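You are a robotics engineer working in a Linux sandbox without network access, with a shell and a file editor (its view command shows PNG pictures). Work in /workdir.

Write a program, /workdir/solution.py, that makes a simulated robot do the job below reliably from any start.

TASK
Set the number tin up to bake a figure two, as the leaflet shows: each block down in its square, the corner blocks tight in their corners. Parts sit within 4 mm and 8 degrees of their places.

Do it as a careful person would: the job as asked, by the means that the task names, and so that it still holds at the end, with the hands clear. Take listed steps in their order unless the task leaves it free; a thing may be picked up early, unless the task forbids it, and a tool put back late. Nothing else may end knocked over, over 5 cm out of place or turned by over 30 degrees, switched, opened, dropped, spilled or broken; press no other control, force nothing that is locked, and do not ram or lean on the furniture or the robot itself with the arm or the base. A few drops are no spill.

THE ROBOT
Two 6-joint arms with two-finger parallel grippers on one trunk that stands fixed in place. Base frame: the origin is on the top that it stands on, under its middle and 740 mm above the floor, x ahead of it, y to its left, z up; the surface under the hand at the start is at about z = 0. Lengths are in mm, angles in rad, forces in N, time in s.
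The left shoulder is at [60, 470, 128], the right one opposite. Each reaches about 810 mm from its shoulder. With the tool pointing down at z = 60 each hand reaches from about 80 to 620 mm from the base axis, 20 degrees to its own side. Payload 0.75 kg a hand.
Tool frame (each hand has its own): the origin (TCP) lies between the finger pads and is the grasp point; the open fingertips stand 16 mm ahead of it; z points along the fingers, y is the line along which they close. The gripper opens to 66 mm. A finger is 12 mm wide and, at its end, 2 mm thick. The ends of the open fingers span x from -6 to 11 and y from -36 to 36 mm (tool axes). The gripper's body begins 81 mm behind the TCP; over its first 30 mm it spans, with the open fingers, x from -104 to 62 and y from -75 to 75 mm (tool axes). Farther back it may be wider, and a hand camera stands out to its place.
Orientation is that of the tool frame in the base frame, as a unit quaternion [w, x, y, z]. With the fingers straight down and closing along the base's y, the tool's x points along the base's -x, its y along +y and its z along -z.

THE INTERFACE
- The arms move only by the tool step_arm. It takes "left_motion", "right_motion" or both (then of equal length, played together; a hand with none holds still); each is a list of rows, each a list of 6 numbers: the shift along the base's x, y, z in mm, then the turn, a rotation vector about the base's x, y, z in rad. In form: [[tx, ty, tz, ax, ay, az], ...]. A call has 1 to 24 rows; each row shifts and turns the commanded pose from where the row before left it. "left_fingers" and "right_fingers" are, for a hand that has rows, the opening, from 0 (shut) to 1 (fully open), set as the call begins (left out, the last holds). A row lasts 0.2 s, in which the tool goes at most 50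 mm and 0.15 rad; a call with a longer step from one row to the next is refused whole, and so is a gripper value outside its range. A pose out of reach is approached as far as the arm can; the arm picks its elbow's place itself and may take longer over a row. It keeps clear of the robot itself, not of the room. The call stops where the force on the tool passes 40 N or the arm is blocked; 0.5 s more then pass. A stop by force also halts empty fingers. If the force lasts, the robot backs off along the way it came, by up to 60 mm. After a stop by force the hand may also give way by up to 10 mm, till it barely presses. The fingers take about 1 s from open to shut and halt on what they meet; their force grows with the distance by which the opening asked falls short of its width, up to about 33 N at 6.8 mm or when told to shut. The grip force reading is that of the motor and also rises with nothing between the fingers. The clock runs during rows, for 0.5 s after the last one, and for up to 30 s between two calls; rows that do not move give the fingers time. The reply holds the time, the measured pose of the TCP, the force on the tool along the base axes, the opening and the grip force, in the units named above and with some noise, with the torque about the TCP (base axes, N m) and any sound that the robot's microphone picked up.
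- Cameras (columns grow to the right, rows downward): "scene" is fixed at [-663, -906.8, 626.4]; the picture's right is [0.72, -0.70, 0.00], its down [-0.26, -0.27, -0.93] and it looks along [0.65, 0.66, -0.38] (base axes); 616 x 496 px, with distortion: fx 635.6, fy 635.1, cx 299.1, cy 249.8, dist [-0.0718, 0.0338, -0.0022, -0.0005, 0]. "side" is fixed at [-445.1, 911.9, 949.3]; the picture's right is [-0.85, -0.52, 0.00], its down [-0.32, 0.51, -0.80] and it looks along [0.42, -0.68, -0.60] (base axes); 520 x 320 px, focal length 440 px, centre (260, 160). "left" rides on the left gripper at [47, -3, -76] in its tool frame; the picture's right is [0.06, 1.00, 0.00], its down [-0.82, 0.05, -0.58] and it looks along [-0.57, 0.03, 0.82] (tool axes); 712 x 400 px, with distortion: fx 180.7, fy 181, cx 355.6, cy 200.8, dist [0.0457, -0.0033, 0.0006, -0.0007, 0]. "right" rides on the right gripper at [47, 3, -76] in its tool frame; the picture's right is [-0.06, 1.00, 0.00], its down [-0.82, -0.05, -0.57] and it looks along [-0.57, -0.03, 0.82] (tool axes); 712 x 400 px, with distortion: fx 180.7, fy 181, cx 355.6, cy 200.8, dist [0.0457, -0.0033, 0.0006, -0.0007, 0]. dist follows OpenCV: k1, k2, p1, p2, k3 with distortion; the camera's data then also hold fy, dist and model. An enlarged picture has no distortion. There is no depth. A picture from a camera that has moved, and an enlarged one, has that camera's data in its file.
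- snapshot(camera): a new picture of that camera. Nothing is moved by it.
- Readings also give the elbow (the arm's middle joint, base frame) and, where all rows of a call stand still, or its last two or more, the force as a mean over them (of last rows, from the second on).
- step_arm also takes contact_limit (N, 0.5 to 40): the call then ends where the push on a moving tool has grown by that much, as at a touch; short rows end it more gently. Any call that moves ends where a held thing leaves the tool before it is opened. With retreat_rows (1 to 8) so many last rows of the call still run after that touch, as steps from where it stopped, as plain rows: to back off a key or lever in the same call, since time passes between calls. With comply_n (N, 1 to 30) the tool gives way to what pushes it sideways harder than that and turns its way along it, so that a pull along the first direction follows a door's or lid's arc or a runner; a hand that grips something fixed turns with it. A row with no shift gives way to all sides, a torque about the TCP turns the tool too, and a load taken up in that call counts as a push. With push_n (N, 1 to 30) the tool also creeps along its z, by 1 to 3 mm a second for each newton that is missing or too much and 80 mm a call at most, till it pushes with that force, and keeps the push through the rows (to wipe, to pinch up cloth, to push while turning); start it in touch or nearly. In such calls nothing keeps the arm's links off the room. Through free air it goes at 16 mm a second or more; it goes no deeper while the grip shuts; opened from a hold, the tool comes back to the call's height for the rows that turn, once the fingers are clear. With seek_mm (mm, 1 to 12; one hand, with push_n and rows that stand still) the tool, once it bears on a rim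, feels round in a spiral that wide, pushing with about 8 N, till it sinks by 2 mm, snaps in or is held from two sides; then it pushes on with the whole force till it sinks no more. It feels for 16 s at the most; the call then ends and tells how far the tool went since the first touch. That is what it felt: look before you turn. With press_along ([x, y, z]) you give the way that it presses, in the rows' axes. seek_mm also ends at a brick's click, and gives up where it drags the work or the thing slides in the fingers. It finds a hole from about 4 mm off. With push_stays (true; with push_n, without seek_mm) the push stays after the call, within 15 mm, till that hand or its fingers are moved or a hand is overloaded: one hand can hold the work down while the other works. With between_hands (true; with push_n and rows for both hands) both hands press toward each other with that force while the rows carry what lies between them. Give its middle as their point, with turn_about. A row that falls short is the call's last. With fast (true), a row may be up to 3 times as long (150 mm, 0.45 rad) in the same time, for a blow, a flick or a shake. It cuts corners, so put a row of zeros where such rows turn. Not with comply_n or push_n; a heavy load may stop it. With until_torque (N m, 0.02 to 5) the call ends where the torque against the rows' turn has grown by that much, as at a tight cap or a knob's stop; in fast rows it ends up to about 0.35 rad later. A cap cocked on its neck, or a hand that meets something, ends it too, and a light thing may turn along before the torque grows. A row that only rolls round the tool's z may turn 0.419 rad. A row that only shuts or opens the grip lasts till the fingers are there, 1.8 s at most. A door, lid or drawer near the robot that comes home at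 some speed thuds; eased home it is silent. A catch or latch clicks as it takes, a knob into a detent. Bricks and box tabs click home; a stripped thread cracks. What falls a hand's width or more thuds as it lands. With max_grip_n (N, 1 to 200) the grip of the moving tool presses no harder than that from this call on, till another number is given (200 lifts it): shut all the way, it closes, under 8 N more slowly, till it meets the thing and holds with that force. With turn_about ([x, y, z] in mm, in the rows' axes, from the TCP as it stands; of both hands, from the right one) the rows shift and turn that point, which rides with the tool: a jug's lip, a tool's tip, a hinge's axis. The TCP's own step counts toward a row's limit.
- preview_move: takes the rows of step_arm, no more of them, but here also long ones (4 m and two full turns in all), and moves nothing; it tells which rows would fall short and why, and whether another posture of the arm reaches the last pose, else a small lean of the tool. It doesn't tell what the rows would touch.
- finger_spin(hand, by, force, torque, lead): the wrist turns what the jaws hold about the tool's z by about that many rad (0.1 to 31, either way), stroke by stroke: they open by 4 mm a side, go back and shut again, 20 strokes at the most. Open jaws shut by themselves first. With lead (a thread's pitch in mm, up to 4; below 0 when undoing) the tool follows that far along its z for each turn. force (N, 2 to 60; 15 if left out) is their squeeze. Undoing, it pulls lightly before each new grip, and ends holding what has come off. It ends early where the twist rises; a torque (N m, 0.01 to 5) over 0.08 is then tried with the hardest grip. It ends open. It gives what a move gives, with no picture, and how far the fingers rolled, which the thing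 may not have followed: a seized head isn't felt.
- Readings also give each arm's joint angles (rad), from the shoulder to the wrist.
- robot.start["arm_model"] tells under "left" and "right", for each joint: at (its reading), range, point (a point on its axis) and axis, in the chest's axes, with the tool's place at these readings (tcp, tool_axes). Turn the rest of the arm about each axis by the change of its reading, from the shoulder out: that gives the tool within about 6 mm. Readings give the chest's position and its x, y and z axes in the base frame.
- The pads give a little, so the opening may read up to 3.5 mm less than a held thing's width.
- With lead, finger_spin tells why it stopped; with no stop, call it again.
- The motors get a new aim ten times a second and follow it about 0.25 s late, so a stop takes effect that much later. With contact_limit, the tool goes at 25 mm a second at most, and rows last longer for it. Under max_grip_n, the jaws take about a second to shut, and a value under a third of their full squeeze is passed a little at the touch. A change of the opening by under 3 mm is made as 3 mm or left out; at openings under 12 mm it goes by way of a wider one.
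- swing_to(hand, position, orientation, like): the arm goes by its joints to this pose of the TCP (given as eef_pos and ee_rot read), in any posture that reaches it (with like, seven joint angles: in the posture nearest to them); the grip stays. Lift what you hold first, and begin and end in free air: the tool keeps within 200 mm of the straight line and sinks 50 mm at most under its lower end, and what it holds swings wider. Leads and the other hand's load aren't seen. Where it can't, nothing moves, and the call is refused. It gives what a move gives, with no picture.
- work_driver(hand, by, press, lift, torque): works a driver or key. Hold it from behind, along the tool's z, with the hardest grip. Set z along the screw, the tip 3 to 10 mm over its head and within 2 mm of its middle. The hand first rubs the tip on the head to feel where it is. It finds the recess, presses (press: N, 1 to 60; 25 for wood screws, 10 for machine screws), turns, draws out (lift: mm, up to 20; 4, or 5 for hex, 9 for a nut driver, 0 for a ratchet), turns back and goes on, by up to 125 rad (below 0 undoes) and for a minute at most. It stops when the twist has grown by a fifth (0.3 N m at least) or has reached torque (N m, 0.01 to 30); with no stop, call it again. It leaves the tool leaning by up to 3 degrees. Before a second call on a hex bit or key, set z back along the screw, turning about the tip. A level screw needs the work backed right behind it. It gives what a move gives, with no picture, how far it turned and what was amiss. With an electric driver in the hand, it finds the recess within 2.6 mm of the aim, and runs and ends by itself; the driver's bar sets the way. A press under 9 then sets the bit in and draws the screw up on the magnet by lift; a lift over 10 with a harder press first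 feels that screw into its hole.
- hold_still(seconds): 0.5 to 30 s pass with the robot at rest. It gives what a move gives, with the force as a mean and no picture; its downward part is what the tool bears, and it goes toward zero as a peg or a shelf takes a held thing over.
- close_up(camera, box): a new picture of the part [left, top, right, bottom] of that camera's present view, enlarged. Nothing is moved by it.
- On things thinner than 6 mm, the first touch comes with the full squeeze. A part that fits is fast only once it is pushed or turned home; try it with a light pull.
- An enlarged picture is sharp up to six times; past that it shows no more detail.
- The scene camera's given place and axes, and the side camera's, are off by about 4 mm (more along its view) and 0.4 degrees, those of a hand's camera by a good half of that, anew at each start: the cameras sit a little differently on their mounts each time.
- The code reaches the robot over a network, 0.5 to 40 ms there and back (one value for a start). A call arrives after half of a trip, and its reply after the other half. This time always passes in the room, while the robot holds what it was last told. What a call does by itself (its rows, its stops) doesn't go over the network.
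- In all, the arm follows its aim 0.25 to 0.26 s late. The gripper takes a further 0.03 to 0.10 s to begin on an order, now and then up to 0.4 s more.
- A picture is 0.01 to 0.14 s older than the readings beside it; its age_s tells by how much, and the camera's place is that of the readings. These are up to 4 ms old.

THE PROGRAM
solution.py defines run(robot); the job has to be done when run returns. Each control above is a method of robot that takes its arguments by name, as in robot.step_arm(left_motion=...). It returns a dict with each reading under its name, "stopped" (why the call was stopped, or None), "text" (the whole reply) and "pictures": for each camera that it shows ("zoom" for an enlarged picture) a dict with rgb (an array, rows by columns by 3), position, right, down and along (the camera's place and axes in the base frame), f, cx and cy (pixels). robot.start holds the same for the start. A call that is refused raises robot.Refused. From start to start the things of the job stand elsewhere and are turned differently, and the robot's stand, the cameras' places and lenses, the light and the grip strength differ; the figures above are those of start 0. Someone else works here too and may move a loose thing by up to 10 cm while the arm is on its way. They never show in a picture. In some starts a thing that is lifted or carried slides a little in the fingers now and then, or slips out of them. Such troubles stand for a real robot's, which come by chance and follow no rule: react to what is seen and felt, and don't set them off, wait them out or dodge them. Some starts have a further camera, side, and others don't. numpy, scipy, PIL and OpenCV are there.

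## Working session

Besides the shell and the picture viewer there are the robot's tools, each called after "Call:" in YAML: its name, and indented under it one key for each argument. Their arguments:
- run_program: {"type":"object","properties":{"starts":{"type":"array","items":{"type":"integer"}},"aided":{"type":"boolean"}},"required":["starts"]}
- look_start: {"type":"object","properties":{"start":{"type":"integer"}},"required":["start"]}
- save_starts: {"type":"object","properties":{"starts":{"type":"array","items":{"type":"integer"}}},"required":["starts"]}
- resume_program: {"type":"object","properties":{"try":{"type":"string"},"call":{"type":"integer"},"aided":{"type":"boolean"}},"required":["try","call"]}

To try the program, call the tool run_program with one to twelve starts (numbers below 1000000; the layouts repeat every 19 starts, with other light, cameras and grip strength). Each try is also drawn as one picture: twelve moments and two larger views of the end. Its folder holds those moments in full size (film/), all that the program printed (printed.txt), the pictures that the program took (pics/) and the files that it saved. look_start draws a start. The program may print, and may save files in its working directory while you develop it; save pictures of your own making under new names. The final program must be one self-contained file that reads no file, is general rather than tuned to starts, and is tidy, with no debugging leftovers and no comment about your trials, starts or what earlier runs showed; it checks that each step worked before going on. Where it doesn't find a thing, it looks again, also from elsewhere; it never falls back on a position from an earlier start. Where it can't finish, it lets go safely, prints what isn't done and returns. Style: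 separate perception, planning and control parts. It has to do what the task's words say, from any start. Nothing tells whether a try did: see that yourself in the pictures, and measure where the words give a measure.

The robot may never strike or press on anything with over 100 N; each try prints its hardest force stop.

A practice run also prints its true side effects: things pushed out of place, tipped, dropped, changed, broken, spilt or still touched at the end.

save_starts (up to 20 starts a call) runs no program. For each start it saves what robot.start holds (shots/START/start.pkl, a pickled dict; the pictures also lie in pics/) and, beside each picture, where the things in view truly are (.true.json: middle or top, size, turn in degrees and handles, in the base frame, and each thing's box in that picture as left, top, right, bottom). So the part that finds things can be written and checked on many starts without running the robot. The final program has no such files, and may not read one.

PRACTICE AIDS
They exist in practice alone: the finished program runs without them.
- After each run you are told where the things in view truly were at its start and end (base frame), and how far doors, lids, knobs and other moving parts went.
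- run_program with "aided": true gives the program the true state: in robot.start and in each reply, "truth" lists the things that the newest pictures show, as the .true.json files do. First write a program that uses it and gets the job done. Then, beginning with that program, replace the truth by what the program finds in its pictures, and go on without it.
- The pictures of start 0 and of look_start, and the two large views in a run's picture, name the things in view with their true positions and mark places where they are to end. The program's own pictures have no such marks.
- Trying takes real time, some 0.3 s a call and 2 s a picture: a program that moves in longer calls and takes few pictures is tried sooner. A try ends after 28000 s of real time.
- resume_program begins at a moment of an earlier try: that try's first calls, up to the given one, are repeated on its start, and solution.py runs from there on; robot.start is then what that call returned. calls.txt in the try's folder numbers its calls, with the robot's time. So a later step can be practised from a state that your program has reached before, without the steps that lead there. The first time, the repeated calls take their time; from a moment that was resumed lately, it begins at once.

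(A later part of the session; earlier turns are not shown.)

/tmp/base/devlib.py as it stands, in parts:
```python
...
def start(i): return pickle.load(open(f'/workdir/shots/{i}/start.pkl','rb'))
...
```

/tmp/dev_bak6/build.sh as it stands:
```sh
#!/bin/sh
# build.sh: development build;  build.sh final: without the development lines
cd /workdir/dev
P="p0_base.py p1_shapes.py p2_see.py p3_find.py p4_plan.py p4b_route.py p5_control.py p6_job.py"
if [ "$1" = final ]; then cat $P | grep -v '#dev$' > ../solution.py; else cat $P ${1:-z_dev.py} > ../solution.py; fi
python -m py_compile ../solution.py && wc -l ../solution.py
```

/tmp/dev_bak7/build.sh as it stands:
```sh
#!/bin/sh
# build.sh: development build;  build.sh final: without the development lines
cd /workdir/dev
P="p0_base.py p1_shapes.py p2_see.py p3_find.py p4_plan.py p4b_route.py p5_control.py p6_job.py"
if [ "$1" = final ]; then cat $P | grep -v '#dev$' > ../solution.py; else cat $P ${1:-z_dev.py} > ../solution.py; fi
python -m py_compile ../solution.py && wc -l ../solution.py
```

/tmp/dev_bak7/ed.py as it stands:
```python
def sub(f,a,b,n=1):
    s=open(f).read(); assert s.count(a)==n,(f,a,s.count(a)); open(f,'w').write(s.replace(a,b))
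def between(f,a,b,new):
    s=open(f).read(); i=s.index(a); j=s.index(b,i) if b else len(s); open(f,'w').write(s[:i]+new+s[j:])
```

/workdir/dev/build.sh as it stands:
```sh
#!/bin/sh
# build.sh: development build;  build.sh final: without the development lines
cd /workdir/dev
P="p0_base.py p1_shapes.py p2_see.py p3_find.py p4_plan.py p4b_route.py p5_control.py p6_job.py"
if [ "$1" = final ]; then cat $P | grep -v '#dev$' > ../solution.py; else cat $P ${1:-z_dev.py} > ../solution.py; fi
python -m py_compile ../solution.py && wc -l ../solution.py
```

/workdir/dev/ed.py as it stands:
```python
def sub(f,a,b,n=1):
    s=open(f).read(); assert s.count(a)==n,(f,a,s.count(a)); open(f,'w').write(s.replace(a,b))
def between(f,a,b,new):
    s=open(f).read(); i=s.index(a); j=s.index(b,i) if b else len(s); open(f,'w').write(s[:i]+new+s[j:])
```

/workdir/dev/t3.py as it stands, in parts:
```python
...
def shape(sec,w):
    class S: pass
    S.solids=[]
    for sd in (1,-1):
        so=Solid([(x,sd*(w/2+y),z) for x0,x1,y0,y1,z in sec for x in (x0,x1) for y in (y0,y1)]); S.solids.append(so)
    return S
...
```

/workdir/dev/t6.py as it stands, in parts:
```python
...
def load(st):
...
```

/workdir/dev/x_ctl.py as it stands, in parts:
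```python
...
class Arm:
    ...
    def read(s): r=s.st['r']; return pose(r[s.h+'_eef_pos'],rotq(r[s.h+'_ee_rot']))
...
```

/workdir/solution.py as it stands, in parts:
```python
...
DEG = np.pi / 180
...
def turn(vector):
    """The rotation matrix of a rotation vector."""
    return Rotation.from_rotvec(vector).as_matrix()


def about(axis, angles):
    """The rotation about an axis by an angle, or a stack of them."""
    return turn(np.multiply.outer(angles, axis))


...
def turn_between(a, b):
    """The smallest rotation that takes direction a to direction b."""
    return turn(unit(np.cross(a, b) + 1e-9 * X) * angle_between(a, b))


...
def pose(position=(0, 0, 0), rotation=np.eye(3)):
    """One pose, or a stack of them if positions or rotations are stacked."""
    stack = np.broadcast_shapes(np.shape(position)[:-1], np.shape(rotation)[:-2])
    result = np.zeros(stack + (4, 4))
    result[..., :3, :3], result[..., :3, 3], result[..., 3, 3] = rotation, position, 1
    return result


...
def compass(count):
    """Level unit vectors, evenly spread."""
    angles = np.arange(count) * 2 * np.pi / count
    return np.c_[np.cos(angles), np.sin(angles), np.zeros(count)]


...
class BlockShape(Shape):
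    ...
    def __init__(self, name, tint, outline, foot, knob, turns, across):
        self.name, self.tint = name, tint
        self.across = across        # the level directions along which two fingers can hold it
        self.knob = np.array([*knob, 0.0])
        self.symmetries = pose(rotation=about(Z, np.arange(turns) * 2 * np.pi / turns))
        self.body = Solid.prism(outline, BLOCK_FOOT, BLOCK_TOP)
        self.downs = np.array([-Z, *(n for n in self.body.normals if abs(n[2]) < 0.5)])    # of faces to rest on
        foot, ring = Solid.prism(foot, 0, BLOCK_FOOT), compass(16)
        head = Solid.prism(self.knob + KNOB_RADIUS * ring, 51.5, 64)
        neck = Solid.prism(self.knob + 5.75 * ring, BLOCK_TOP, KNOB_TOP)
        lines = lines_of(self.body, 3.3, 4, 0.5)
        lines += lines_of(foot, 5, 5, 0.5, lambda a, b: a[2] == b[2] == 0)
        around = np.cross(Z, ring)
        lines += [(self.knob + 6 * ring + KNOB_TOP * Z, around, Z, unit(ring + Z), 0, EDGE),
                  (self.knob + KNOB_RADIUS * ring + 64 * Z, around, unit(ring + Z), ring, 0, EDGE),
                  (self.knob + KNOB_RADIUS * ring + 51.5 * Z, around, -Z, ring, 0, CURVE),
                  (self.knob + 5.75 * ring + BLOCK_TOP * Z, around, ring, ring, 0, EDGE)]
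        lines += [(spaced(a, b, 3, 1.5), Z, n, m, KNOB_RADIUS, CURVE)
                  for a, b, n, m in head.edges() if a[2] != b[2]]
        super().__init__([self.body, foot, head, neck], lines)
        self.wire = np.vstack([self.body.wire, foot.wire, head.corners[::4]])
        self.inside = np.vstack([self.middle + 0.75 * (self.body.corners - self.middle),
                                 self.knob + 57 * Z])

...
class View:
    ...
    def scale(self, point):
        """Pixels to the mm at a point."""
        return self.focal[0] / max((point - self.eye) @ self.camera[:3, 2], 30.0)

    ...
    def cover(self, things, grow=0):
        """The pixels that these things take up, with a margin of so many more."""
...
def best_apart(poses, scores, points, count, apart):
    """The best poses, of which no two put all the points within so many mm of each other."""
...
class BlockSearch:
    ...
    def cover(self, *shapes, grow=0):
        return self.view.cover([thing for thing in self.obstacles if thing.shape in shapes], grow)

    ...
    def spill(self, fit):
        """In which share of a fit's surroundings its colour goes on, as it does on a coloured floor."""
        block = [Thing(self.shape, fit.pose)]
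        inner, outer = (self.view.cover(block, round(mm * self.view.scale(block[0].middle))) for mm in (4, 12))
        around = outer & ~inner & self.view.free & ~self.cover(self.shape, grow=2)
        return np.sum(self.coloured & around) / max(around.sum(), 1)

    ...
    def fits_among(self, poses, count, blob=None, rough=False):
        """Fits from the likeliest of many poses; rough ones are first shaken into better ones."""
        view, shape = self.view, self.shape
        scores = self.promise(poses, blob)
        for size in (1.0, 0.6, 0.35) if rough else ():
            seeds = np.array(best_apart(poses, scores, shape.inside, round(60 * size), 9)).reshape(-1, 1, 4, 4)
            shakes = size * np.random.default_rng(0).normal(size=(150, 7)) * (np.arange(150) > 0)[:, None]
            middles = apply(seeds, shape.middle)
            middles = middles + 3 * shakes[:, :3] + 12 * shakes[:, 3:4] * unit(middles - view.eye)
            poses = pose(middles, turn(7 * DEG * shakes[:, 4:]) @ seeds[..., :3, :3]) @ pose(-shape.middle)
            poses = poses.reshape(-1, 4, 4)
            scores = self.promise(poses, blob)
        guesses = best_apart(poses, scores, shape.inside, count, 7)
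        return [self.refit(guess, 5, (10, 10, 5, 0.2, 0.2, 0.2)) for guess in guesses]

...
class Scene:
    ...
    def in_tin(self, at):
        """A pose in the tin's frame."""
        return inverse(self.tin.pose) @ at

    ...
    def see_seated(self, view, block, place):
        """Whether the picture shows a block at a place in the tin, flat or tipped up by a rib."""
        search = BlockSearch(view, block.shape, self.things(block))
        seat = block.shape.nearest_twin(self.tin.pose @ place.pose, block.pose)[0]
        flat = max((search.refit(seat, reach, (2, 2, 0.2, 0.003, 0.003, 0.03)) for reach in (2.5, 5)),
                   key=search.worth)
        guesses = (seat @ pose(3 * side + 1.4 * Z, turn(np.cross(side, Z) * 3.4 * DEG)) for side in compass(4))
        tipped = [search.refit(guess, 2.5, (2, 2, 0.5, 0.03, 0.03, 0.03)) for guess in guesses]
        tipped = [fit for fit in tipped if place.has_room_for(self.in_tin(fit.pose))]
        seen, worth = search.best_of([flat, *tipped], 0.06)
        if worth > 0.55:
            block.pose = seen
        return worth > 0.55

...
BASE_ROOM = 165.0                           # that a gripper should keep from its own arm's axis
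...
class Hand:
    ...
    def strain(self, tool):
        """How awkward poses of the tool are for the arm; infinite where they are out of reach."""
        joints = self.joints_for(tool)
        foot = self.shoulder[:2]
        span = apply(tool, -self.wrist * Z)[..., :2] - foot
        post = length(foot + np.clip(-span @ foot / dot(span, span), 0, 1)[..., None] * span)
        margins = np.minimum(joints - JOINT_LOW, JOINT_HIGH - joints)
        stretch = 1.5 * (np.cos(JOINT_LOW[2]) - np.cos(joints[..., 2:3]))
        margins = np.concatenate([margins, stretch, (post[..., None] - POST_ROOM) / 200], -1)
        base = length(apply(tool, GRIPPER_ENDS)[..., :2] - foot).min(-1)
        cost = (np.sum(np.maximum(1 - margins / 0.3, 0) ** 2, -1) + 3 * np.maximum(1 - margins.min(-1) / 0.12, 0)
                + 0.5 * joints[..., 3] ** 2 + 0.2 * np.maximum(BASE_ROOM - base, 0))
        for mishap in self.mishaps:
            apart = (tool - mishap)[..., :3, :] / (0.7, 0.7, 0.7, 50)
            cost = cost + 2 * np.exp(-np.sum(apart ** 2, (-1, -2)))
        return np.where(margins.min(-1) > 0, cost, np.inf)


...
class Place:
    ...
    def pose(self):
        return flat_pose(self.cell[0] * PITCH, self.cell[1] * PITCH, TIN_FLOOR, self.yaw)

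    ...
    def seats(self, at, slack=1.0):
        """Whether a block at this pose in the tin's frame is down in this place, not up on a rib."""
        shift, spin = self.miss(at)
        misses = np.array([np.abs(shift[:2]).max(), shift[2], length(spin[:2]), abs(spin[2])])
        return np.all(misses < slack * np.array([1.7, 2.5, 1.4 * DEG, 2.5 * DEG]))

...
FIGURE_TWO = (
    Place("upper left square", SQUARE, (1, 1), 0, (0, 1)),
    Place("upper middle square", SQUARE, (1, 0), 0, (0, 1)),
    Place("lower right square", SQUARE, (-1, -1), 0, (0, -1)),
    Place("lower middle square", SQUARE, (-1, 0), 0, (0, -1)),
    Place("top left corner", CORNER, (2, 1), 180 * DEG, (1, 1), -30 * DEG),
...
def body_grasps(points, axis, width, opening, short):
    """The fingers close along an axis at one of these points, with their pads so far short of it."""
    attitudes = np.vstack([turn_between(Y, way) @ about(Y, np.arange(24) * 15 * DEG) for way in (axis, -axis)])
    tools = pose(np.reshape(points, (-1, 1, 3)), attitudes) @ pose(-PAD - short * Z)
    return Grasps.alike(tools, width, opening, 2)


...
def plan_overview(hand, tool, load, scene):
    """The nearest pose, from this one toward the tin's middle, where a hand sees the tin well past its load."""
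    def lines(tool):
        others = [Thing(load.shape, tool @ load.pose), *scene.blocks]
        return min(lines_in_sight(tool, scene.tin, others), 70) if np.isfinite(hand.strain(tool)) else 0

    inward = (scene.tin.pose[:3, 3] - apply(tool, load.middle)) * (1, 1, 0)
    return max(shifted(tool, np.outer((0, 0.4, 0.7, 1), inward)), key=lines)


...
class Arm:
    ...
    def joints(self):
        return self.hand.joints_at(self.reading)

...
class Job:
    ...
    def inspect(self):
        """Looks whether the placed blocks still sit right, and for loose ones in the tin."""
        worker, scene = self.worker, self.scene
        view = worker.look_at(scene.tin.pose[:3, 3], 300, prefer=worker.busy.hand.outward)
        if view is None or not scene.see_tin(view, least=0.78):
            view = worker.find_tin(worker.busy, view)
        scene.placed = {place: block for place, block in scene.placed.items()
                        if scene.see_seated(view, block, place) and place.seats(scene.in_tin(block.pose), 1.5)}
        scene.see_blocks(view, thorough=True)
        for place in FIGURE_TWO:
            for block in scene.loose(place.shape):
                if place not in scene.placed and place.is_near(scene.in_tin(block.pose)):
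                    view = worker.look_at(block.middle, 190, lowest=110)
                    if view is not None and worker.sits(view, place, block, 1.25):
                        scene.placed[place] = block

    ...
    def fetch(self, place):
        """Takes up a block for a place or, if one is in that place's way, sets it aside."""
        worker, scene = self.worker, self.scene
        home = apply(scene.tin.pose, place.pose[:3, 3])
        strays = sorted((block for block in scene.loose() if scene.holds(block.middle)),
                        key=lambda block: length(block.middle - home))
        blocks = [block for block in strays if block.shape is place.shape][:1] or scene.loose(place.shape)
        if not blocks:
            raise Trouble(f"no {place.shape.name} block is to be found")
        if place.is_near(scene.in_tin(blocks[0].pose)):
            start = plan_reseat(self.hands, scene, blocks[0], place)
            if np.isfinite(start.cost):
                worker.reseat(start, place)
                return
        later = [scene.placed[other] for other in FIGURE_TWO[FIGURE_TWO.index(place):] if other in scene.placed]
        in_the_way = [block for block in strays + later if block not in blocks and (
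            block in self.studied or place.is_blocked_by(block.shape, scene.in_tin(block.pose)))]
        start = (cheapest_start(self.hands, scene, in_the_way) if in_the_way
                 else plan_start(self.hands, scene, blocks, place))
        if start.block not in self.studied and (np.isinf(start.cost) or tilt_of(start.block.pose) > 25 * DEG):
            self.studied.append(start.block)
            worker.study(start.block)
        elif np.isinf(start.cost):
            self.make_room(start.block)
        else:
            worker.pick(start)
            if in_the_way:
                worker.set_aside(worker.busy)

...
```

```bash
cd /workdir/dev; cp -r /workdir/dev /tmp/dev_bak8; python - <<'EOF'
from ed import *
import glob
def S(a,b):
    fs=[f for f in glob.glob('p*.py') if a in open(f).read()]
    assert len(fs)==1,(a,fs)
    sub(fs[0],a,b)
S("""        self.downs = np.array([-Z, *(n for n in self.body.normals if abs(n[2]) < 0.5)])    # of faces to rest on
""","""        sides = (normal for normal in self.body.normals if abs(normal[2]) < 0.5)
        self.downs = np.array([-Z, *sides])     # the normals of the faces that it can rest on
""")
S("""        inner, outer = (self.view.cover(block, round(mm * self.view.scale(block[0].middle))) for mm in (4, 12))
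""","""        scale = self.view.scale(block[0].middle)
        inner, outer = (self.view.cover(block, round(mm * scale)) for mm in (4, 12))
""")
S("""            seeds = np.array(best_apart(poses, scores, shape.inside, round(60 * size), 9)).reshape(-1, 1, 4, 4)
""","""            seeds = np.reshape(best_apart(poses, scores, shape.inside, round(60 * size), 9), (-1, 1, 4, 4))
""")
S("""        guesses = (seat @ pose(3 * side + 1.4 * Z, turn(np.cross(side, Z) * 3.4 * DEG)) for side in compass(4))
""","""        guesses = (seat @ pose(3 * way + 1.4 * Z, turn(np.cross(way, Z) * 3.4 * DEG)) for way in compass(4))
""")
S("""        cost = (np.sum(np.maximum(1 - margins / 0.3, 0) ** 2, -1) + 3 * np.maximum(1 - margins.min(-1) / 0.12, 0)
                + 0.5 * joints[..., 3] ** 2 + 0.2 * np.maximum(BASE_ROOM - base, 0))
""","""        cost = (np.sum(np.maximum(1 - margins / 0.3, 0) ** 2, -1)
                + 3 * np.maximum(1 - margins.min(-1) / 0.12, 0)
                + 0.5 * joints[..., 3] ** 2 + 0.2 * np.maximum(BASE_ROOM - base, 0))
""")
S("""    attitudes = np.vstack([turn_between(Y, way) @ about(Y, np.arange(24) * 15 * DEG) for way in (axis, -axis)])
""","""    rolls = about(Y, np.arange(24) * 15 * DEG)
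    attitudes = np.vstack([turn_between(Y, way) @ rolls for way in (axis, -axis)])
""")
S('''"""The nearest pose, from this one toward the tin's middle, where a hand sees the tin well past its load."""''',
  '''"""The nearest pose, toward the tin's middle, where a hand sees the tin well past its load."""''')
S("""                        if scene.see_seated(view, block, place) and place.seats(scene.in_tin(block.pose), 1.5)}
""","""                        if scene.see_seated(view, block, place)
                        and place.seats(scene.in_tin(block.pose), 1.5)}
""")
S("""        later = [scene.placed[other] for other in FIGURE_TWO[FIGURE_TWO.index(place):] if other in scene.placed]
""","""        later = [scene.placed[other] for other in FIGURE_TWO[FIGURE_TWO.index(place):]
                 if other in scene.placed]
""")
EOF
./build.sh final; cd ..; awk 'length>110 {print FILENAME": "FNR": "length}' solution.py; grep -n "def best_apart" -A14 solution.py
```

```text
2361 ../solution.py
676:def best_apart(poses, scores, points, count, apart):
677-    """The best poses, of which no two put all the points within so many mm of each other."""
678-    order = np.argsort(-scores)[:min(4000, np.isfinite(scores).sum())]
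679-    placed, chosen = apply(poses[order], points), []
680-    while len(order) and len(chosen) < count:
681-        chosen.append(poses[order[0]])
682-        far = length(placed - placed[0]).max(1) > apart
683-        order, placed = order[far], placed[far]
684-    return chosen
685-
686-
687-def find_flat(view, shape, places, yaws, obstacles, tolerance, leeway):
688-    """Searches for a thing that stands level on the table at one of these places."""
689-    spots = np.c_[places, np.zeros(len(places))]
690-    poses = pose(spots[:, None], about(Z, yaws)[None]).reshape(-1, 4, 4)
```

```bash
cd /workdir; sed -n '/^# Control/,/^# The job/p' solution.py
```

```text
# Control
# ======================================================================================

FRICTION = np.array([2, 14.5, 3.5, 3, 2, 2.5]) * 1e-3    # how far each joint trails its command
JITTER = 0.003                                      # by how much a joint's resting place varies
ROW_SHIFT, ROW_TURN = 34.0, 0.1                     # the most that a row of a way covers
STRIP = (178, 0, 534, 200)                          # the free part of a hand's picture


class Trouble(Exception):
    """A step did not go as planned."""


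class Surprise(Trouble):
    """Things stand otherwise than planned, and it was seen how."""


class OutOfReach(Trouble):
    """The arm stopped short of a pose that it cannot take."""


def droop(joints):
    """By how much the arm's weight keeps its joints from their command."""
    upper, fore = np.sin(joints[1]), np.sin(joints[1] + joints[2])
    return np.array([0, 17 * upper + 10 * fore, 10 * fore, 0, 0, 0]) * -1e-3


class Link:
    """The robot and its newest readings, which tell of both arms."""

    def __init__(self, robot):
        self.robot, self.readings = robot, robot.start

    def step(self, **orders):
        try:
            self.readings = self.robot.step_arm(**orders)
        except self.robot.Refused as refusal:
            raise Trouble(f"a move was refused: {refusal}") from refusal
        if self.readings["stopped"]:
            raise Trouble(f"a move was stopped: {self.readings['stopped']}")
        if "out of reach" in self.readings["text"]:
            raise OutOfReach("a move fell short")


class Arm:
    """Moves one hand, leading each joint by what its friction makes it trail."""

    def __init__(self, link, hand):
        self.link, self.hand, self.side = link, hand, hand.side
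        self.wanted = self.joints       # the joints that were last asked for
        self.command = self.wanted + droop(self.wanted)     # what the motors are taken to aim at
        self.goal = self.tool           # the pose that it last set out for
        self.touching = False
        self.load = None                # the block that it holds, in the tool's frame
        self.white = None               # the colour of grey things in its camera

    @property
    def reading(self):
        w, x, y, z = self.link.readings[f"{self.side}_ee_rot"]
        return pose(self.link.readings[f"{self.side}_eef_pos"],
                    Rotation.from_quat([x, y, z, w]).as_matrix())

    @property
    def tool(self):
        return self.hand.bias.true(self.reading)

    @property
    def aim(self):
        """The pose that was last asked for; it differs from the tool's while that presses."""
        return self.hand.tool_at(self.wanted)

    @property
    def joints(self):
        return self.hand.joints_at(self.reading)

    @property
    def opening(self):
        return float(self.link.readings[f"{self.side}_gripper_width"])

    def drive(self, commands):
        """Takes the motors' aim through rows of joints."""
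        rows = []
        for command in commands:
            shift, spin = difference(self.hand.reading_at(self.command), self.hand.reading_at(command))
            parts = int(max(length(shift) / 49, length(spin) / 0.148)) + 1
            rows += [(np.r_[shift, spin] / parts).tolist()] * parts
            self.command = command
        rows += [[0.0] * 6] * 2
        try:
            for i in range(0, len(rows), 24):
                self.link.step(**{f"{self.side}_motion": rows[i:i + 24]})
        except Trouble:
            self.wanted, self.command, self.touching = self.joints, self.joints + droop(self.joints), False
            raise

    def follow(self, way, touch=False):
        """Goes through rows of joints. With touch, the way may end against something.

        A free arm learns from each miss. One that touches something does not, so that it
        never presses harder from move to move.
        """
        way = np.vstack([self.wanted, way])
        start, commands = self.joints, []
        lead = (self.command - droop(self.wanted) - self.wanted) * self.touching
        moving = np.minimum(np.ptp(way, axis=0) / JITTER, 1)
        for before, joints in zip(way, way[1:]):
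            heading = np.sign(joints - before) * (np.abs(joints - before) > 1e-5)
            lead = np.where(heading, (1 - moving) * lead * self.touching + moving * heading * FRICTION, lead)
            commands.append(joints + lead + droop(joints))
        self.drive(commands)
        self.wanted, self.touching = way[-1], touch
        if not touch:
            gain = min(0.45 + 2 * np.abs(self.joints - start).max(), 0.9)
            self.command = self.command - gain * np.clip(self.wanted - self.joints, -0.03, 0.03)
            self.wanted = self.joints

    def relax(self):
        """Stops pressing, and stays where it is."""
        if self.touching:
            self.drive([self.joints + droop(self.joints)])
            self.wanted, self.touching = self.joints, False

    def travel(self, way):
        """Follows a finely spaced way of joints, easing in and out."""
        poses = self.hand.reading_at(way)
        steps = [difference(a, b) for a, b in zip(poses, poses[1:])]
        done = np.cumsum([0] + [max(length(shift) / ROW_SHIFT, length(spin) / ROW_TURN, 1e-6)
                                for shift, spin in steps])
        count = int(np.ceil(done[-1])) + 2
        pace = np.minimum(np.minimum(np.arange(count) + 1, count - np.arange(count)), 2)
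        marks = np.cumsum(pace) / pace.sum() * done[-1]
        self.follow(np.stack([np.interp(marks, done, column) for column in way.T], -1))

    def move(self, *tools, step=20.0, touch=False):
        """Goes in straight lines through these poses of the tool, step mm a row."""
        at, poses, self.goal = self.aim, [], tools[-1]
        for tool in tools:
            shift, spin = difference(at, tool)
            count = int(np.ceil(max(length(shift) / step, length(spin) / (0.004 * step + 0.02), 1)))
            poses += [blend(at, tool, (i + 1) / count) for i in range(count)]
            at = tool
        way = self.hand.joints_for(np.array(poses))
        if np.abs(np.diff(np.vstack([self.wanted, way]), axis=0)).max() > 1.0:
            raise Trouble(f"the {self.side} arm has no straight way there")
        self.follow(way, touch)

    def settle(self, tool, point, within, tries=3):
        """Moves to a pose, and again till a point of the tool's frame is level with its place.

        within tells by how many mm it may be off sideways and in height.
        """
        for _ in range(tries):
            miss = apply(self.tool, point) - apply(tool, point)
            if length(miss[:2]) > within[0] or abs(miss[2]) > within[1]:
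                self.move(tool)

    def touch_down(self, most):
        """Sinks step by step, by so many mm at the most, till the tool stays behind its aim."""
        for _ in range(int(most / 3)):
            self.move(shifted(self.aim, -3 * Z), touch=True)
            if self.tool[2, 3] - self.aim[2, 3] > 3:
                return

    def set_fingers(self, opening):
        self.relax()
        self.link.step(**{f"{self.side}_motion": [[0.0] * 6] * 3,
                          f"{self.side}_fingers": opening / FULL_OPENING})
        self.wanted = self.joints

    def look(self, box=STRIP):
        """A picture of the hand's camera: a part of it enlarged, or with box None all of it."""
        if box is None:
            picture = self.link.robot.snapshot(camera=self.side)["pictures"][self.side]
        else:
            picture = self.link.robot.close_up(camera=self.side, box=list(box))["pictures"]["zoom"]
        opening = self.opening + (1.5 if self.load else 0)
        return View(picture, self.reading, opening, self.hand.bias, self.white)



class Worker:
    """Takes the hands about, looks with them, and handles one block at a time."""

    def __init__(self, robot):
        link, start = Link(robot), robot.start
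        self.hands = [Hand(side, start["arm_model"][side], np.array(start["chest position"]))
                      for side in ("right", "left")]
        self.arms = {hand: Arm(link, hand) for hand in self.hands}
        self.busy = self.arms[self.hands[0]]        # the arm that moved last
        self.scene = Scene(robot_itself(self.hands))

    def travel(self, arm, tool):
        self.busy, arm.goal = arm, tool
        way = plan_travel(arm.hand, arm.aim, tool, arm.opening, arm.load, self.scene.obstacles())
        if way is None:
            raise Trouble(f"the {arm.side} arm has no clear way")
        arm.travel(way)

    def rest(self, arm):
        if length(arm.tool[:3, 3] - resting_pose(arm.hand)[:3, 3]) > 40:
            self.travel(arm, resting_pose(arm.hand))

    def go(self, arm, tool):
        """Takes one hand to a pose, after the other one has made way."""
        for other in self.arms.values():
            if other is not arm:
                self.rest(other)
        self.travel(arm, tool)

    def look_at(self, target, distance, arm=None, lowest=130.0, prefer=None, box=STRIP):
        """A picture of a point from above, by this arm or by the better placed one; or None."""
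        arms = [arm] if arm else sorted(
            self.arms.values(), key=lambda arm: -target @ arm.hand.outward - 60 * (arm is self.busy))
        for share in (1, 0.85, 0.7):
            for arm in arms:
                tool = plan_look(arm.hand, arm.tool, target, share * distance,
                                 self.scene.obstacles(), lowest, prefer)
                if tool is not None:
                    self.go(arm, tool)
                    return arm.look(box)
        return None

    def find_tin(self, arm, view=None):
        """Searches for the tin in this picture, then in others; returns the one that shows it."""
        scene, out = self.scene, arm.hand.outward
        arm.hand.bias.forget()
        middle = scene.tin.pose[:3, 3] if scene.tin else 280 * X
        views = (self.look_at(middle + offset, 370, arm, 200 if scene.leaflet else 270, out)
                 for offset in (0 * X, 70 * out, -70 * out, -70 * X, 70 * X))
        for view in filter(None, chain([view], views)):
            view.locate()
            if scene.see_tin(view, arm.load, anywhere=True):
                return view
        raise Trouble("the tin is not to be seen")

    def watch(self, arm, block, within, all_round=False):
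        """Looks that a block is still within so many mm of where the hand is going for it."""
        scene, view = self.scene, arm.look()
        by_tin = scene.holds(block.middle, 60)
        if by_tin:
            scene.see_tin(view, least=0.0 if scene.holds(block.middle) else 0.85)
        before, hidden = block.pose, scene.shown_share(view, block) < 0.45
        if not (block in scene.see_blocks(view, thorough=by_tin) if all_round
                else scene.see_block(view, block) > 0.4 or hidden):
            scene.drop(block)
            raise Trouble(f"the {block.shape.name} is no longer where it was")
        if length(apply(block.pose, block.shape.inside) - apply(before, block.shape.inside)).max() > within:
            raise Surprise(f"the {block.shape.name} has moved")

    def grip(self, arm, block, width):
        opening = arm.opening
        arm.set_fingers(0)
        if abs(arm.opening + 1.5 - width) > 4:
            arm.set_fingers(opening)
            raise Trouble(f"the fingers missed the {block.shape.name}")
        self.scene.drop(block)
        arm.load = Thing(block.shape, inverse(arm.tool) @ block.pose)

    def let_go(self, arm):
        """Opens the fingers where they are; returns the block."""
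        block = Thing(arm.load.shape, arm.tool @ arm.load.pose)
        arm.set_fingers(float(opening_for(arm.opening + 1.5)))
        arm.load = None
        self.scene.blocks.append(block)
        return block

    def lift(self, arm):
        """Takes the load straight up to the height at which it is carried."""
        rise = CARRY - Thing(arm.load.shape, arm.tool @ arm.load.pose).lowest
        if rise > 8:
            arm.move(shifted(arm.tool, 6 * Z), shifted(arm.tool, rise * Z))

    def take_hold(self, start):
        arm, block, grasp = self.arms[start.hand], start.block, start.grasp
        block.pose = start.twin
        self.scene.loosen(block)
        arm.set_fingers(float(grasp.openings))
        self.go(arm, backed(block.pose @ grasp.tools, 70))
        self.watch(arm, block, 30, all_round=True)
        things, floor = self.scene.obstacles(block), min(block.lowest, BOARD_TOP)
        if gripper_room(block.pose @ grasp.tools, grasp.openings, things, floor) < -3.5:
            raise Surprise(f"the hand has no room at the {block.shape.name}")
        arm.move(backed(block.pose @ grasp.tools, 25))
        self.watch(arm, block, 12)
        for _ in range(3):
            arm.move(block.pose @ grasp.tools, step=12)
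            self.watch(arm, block, 8)
            miss = np.abs(apply(inverse(arm.tool) @ block.pose @ grasp.tools, PAD) - PAD)
            if np.all(miss < (1.7, 2.2, 2.2)):
                break
        if miss.max() > 4.5:
            raise Trouble(f"the hand does not get to the {block.shape.name}")
        self.grip(arm, block, grasp.widths)

    def pick(self, start):
        self.take_hold(start)
        self.lift(self.busy)
        self.scene.see_held(self.busy.look(), self.busy.load, steady=False)

    def holding_at(self, arm, at):
        """The tool's pose that has the load at a pose in the tin's frame."""
        return self.scene.tin.pose @ at @ inverse(arm.load.pose)

    def sight(self, arm, aim, least=0.0):
        """Looks at the load and the tin; returns how far the load is off a pose in the tin's frame."""
        view = arm.look()
        if not self.scene.see_held(view, arm.load):
            raise Trouble("the held block is not to be seen")
        if not self.scene.see_tin(view, arm.load, least=least):
            raise Trouble("the tin is not where it was")
        at = self.scene.in_tin(view.tool @ arm.load.pose)
        return length(apply(at, arm.load.shape.inside) - apply(aim, arm.load.shape.inside)).max()

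    def bring(self, arm, *poses, step=20.0, touch=False):
        """Moves the load through poses in the tin's frame."""
        arm.move(*(self.holding_at(arm, at) for at in poses), step=step, touch=touch)

    def lower_into_tin(self, arm, at):
        """Carries the load to a pose in the tin's frame, coming from straight above."""
        height = Thing(arm.load.shape, at).lowest
        high, rim = (shifted(at, (above - height) * Z) for above in (CARRY, TIN_RIM + 10))
        self.go(arm, plan_overview(arm.hand, self.holding_at(arm, high), arm.load, self.scene))
        if self.sight(arm, high, least=0.78) > 30:
            self.bring(arm, high)
            self.sight(arm, high)
        for _ in range(3):
            self.bring(arm, rim)
            if self.sight(arm, rim) < 5:
                break
        arm.settle(self.holding_at(arm, shifted(rim, -2 * Z)), arm.load.middle, (1.5, 4))
        self.bring(arm, at, step=12)
        if self.sight(arm, at) > 8:
            raise Trouble("the block met something on its way into the tin")

    def set_down(self, arm, place):
        """Sets the load down from just above its place, and pushes it home."""
        over = place.entry(OVER_RIBS, 0)
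        if self.sight(arm, over) > 10:
            raise Trouble("the block does not get over its place")
        arm.settle(self.holding_at(arm, over), arm.load.pose[:3, 3], (0.6, 2))
        self.bring(arm, place.entry(TIN_FLOOR - 2, 0), step=4, touch=True)
        self.slide(arm, place, np.multiply(place.home, 2.0))

    def slide(self, arm, place, beyond):
        """Slides the load along the tin's floor, aiming so far beyond its place."""
        self.bring(arm, shifted(place.pose, (*beyond, -1.5)), step=2, touch=True)
        if self.sight(arm, place.pose) > 12:
            raise Trouble("the block does not go down")

    def sits(self, view, place, block, slack=1.0):
        """Whether a picture shows a block down in a place."""
        scene = self.scene
        return (scene.see_tin(view) and scene.see_seated(view, block, place)
                and place.seats(scene.in_tin(block.pose), slack))

    def mend(self, arm, place, lift):
        """Gets a load into its place that is nearly there: by sliding it, or by setting it down anew."""
        miss = place.miss(self.scene.in_tin(arm.tool @ arm.load.pose))[0][:2]
        if lift:
            arm.move(shifted(arm.tool, 6 * Z), step=4)
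        self.scene.see_held(arm.look(), arm.load, steady=False)
        if lift:
            self.set_down(arm, place)
        else:
            self.slide(arm, place, np.multiply(place.home, 1.0) - 1.5 * unit(miss))

    def leave_seated(self, arm, place):
        """Lets go of a block in its place, mends it till it sits there, and draws back."""
        block = self.let_go(arm)
        for lift in (False, True, False):
            if self.sits(arm.look(), place, block):
                break
            knob = apply(block.pose, block.shape.knob + KNOB_GRIP * Z)
            arm.settle(shifted(arm.tool, knob - apply(arm.tool, PAD)), PAD, (1.8, 1.8), 2)
            self.grip(arm, block, 2 * KNOB_RADIUS)
            self.mend(arm, place, lift)
            block = self.let_go(arm)
        arm.move(backed(arm.tool, 45))
        if not self.sits(arm.look(), place, block, 1.25):
            raise Trouble(f"the {place.name} does not sit right")
        self.scene.placed[place] = block

    def insert(self, arm, place):
        self.lower_into_tin(arm, place.entry(OVER_RIBS + 5))
        way = [place.entry(OVER_RIBS + 5 * share, share) for share in (0.75, 0.5, 0.25, 0)]
        if place.twist:
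            self.bring(arm, *way[:2], step=4)
            self.sight(arm, way[1])
            way = way[2:]
        self.bring(arm, *way, step=4)
        self.set_down(arm, place)
        self.leave_seated(arm, place)

    def reseat(self, start, place):
        """Sets a block anew that is nearly in its place."""
        arm = self.arms[start.hand]
        self.take_hold(start)
        self.mend(arm, place, lift=True)
        self.leave_seated(arm, place)

    def park(self, arm, at):
        """Sets the load down at a pose, in the tin or beside it."""
        if self.scene.holds(at[:3, 3]):
            at = self.scene.in_tin(at)
            self.lower_into_tin(arm, shifted(at, 10 * Z))
            self.bring(arm, shifted(at, -1.5 * Z), step=4, touch=True)
        else:
            self.go(arm, shifted(at, CARRY * Z) @ inverse(arm.load.pose))
            self.scene.see_held(arm.look(), arm.load)
            arm.move(shifted(at, 14 * Z) @ inverse(arm.load.pose))
            arm.touch_down(40)
        block = self.let_go(arm)
        arm.move(backed(arm.tool, 45))
        self.scene.see_block(arm.look(), block)

    def set_aside(self, arm):
        at = plan_aside(self.scene, arm.hand, arm.load, arm.opening)
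        if at is None:
            raise Trouble("there is no room to set the block down")
        self.park(arm, at)

    def put_down(self, arm):
        """Lowers the load onto whatever lies under it, and lets go."""
        drops = -np.outer(np.arange(400), Z)
        wires = apply(shifted(arm.tool @ arm.load.pose, drops), arm.load.shape.wire)
        lands = room_around(wires, self.scene.obstacles(), BOARD_TOP / 2).min(1) <= 0
        arm.move(shifted(arm.tool, drops[max(np.argmax(lands) - 12, 0)]), step=10)
        arm.touch_down(30)
        self.let_go(arm)

    def scan(self, point, distance):
        """Looks for blocks round a point, however they lie; returns the picture, or None."""
        view = self.look_at(point, distance, lowest=110)
        if view is not None:
            if self.scene.holds(point, 60):
                self.scene.see_tin(view, least=0.85)
            self.scene.see_blocks(view, thorough=True)
        return view

    def study(self, block):
        """Looks at a block from close by."""
        self.scene.loosen(block)
        if self.scan(block.middle, 200) is None:
            self.scene.drop(block)
            raise Trouble(f"no hand can get a look at the {block.shape.name}")

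    def nudge(self, block):
        """Pushes a block to where it has more room."""
        plan = plan_nudge(self.hands, self.scene, block)
        if plan is None:
            raise Trouble(f"no hand can take or push the {block.shape.name}")
        hand, behind, way = plan
        arm, middle = self.arms[hand], block.middle
        arm.set_fingers(0)
        self.go(arm, backed(behind, 70))
        self.watch(arm, block, 15)
        behind = shifted(behind, block.middle - middle)
        arm.move(behind, step=12)
        arm.move(shifted(behind, way), step=6, touch=True)
        block.pose = shifted(block.pose, 0.8 * way)
        arm.move(shifted(arm.tool, -0.15 * way))
        self.get_clear(arm)
        arm.set_fingers(KNOB_OPENING)

    def get_clear(self, arm):
        """Draws a hand up and away from whatever it was at."""
        arm.relax()
        if arm.load is not None and arm.opening < KNOB_RADIUS:
            arm.load = None
        try:
            if arm.load is not None:
                self.lift(arm)
            elif arm.tool[2, 3] < 135:
                back = backed(arm.tool, 35)
                arm.move(back, shifted(back, max(140 - back[2, 3], 0) * Z))
        except OutOfReach:
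            arm.move(raised(arm.hand, arm.tool, max(160 - arm.tool[2, 3], 20)))


# ======================================================================================
# The job
```

```bash
cd /workdir/dev; tail -c 200 p5_control.py | cat -A | tail -5; head -3 p6_job.py | cat -A; grep -n "^class Worker" p*.py; python - <<'EOF'
import re
s=open('/workdir/solution.py').read()
for m in re.finditer(r'\n\n\n\n',s): print(s[:m.start()].count('\n')+1)
EOF
```

```text
ose_up(camera=self.side, box=list(box))["pictures"]["zoom"]$
        opening = self.opening + (1.5 if self.load else 0)$
        return View(picture, self.reading, opening, self.hand.bias, self.white)$
$
$
$
class Worker:$
p6_job.py:3:class Worker:
1273
1849
```

```bash
cd /workdir/dev; sed -n 1270,1280p ../solution.py; python - <<'EOF'
import re
P="p0_base.py p1_shapes.py p2_see.py p3_find.py p4_plan.py p4b_route.py p5_control.py p6_job.py".split()
for i,f in enumerate(P):
    s=open(f).read().strip('\n')+'\n'
    if i: s='\n\n'+s
    open(f,'w').write(s)
EOF
./build.sh final; python - <<'EOF'
import re
s=open('/workdir/solution.py').read()
for m in re.finditer(r'\n\n\n\n',s): print(s[:m.start()].count('\n')+1)
EOF
grep -n -B3 -A3 '^# ====' ../solution.py | head -90
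```

```text
def resting_pose(hand):
    """High up at the hand's own side, out of the other one's way."""
    return pose(hand.shoulder * (1, 1, 0) + (230, 0, 290), DOWN)



@dataclass(frozen=True, eq=False)
class Place:
    """Where a block belongs in the tin.

2361 ../solution.py
14-from scipy.spatial import ConvexHull
15-from scipy.spatial.transform import Rotation
16-
17:# ======================================================================================
18-# Geometry
19:# ======================================================================================
20-
21-X, Y, Z = np.eye(3)
22-DEG = np.pi / 180
--
173-        return np.unique(np.vstack([spaced(a, b, 12) for a, b, _, _ in self.edges()]), axis=0)
174-
175-
176:# ======================================================================================
177-# Shapes
178:# ======================================================================================
179-
180-PITCH = 52.0            # of the tin's squares
181-TIN_FLOOR = 4.0         # heights above the table
--
373-        return np.any([solid.hides(eye, points, grow) for solid in self.shape.solids], 0)
374-
375-
376:# ======================================================================================
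377-# Perception
378:# ======================================================================================
379-
380-TINT_LIMIT = 0.06       # a block's colour begins here
381-DARK = 22               # below this brightness a picture tells neither colours nor edges for sure
--
1076-        return worth > 0.5
1077-
1078-
1079:# ======================================================================================
1080-# Planning
1081:# ======================================================================================
1082-
1083-DOWN = np.diag([-1.0, 1.0, -1.0])           # the tool pointing down and closing along y
1084-CAMERA = np.array([47.0, 0.0, -76.0])       # the hand's camera, in the tool's frame
--
1670-    return (hands[hand], tools[best], NUDGE * ways[best]) if np.isfinite(costs.min()) else None
1671-
1672-
1673:# ======================================================================================
1674-# Control
1675:# ======================================================================================
1676-
1677-FRICTION = np.array([2, 14.5, 3.5, 3, 2, 2.5]) * 1e-3    # how far each joint trails its command
1678-JITTER = 0.003                                      # by how much a joint's resting place varies
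--
2149-            arm.move(raised(arm.hand, arm.tool, max(160 - arm.tool[2, 3], 20)))
2150-
2151-
2152:# ======================================================================================
2153-# The job
2154:# ======================================================================================
2155-
2156-ROUNDS = 70             # steps, failed ones included, before the job is given up
2157-SEARCHES = 6
```

```bash
cd /workdir; cp solution.py /tmp/final_v1.py; python -c "
import solution
print('ok', solution.FIGURE_TWO[0].name)"
```

```text
ok upper left square
```

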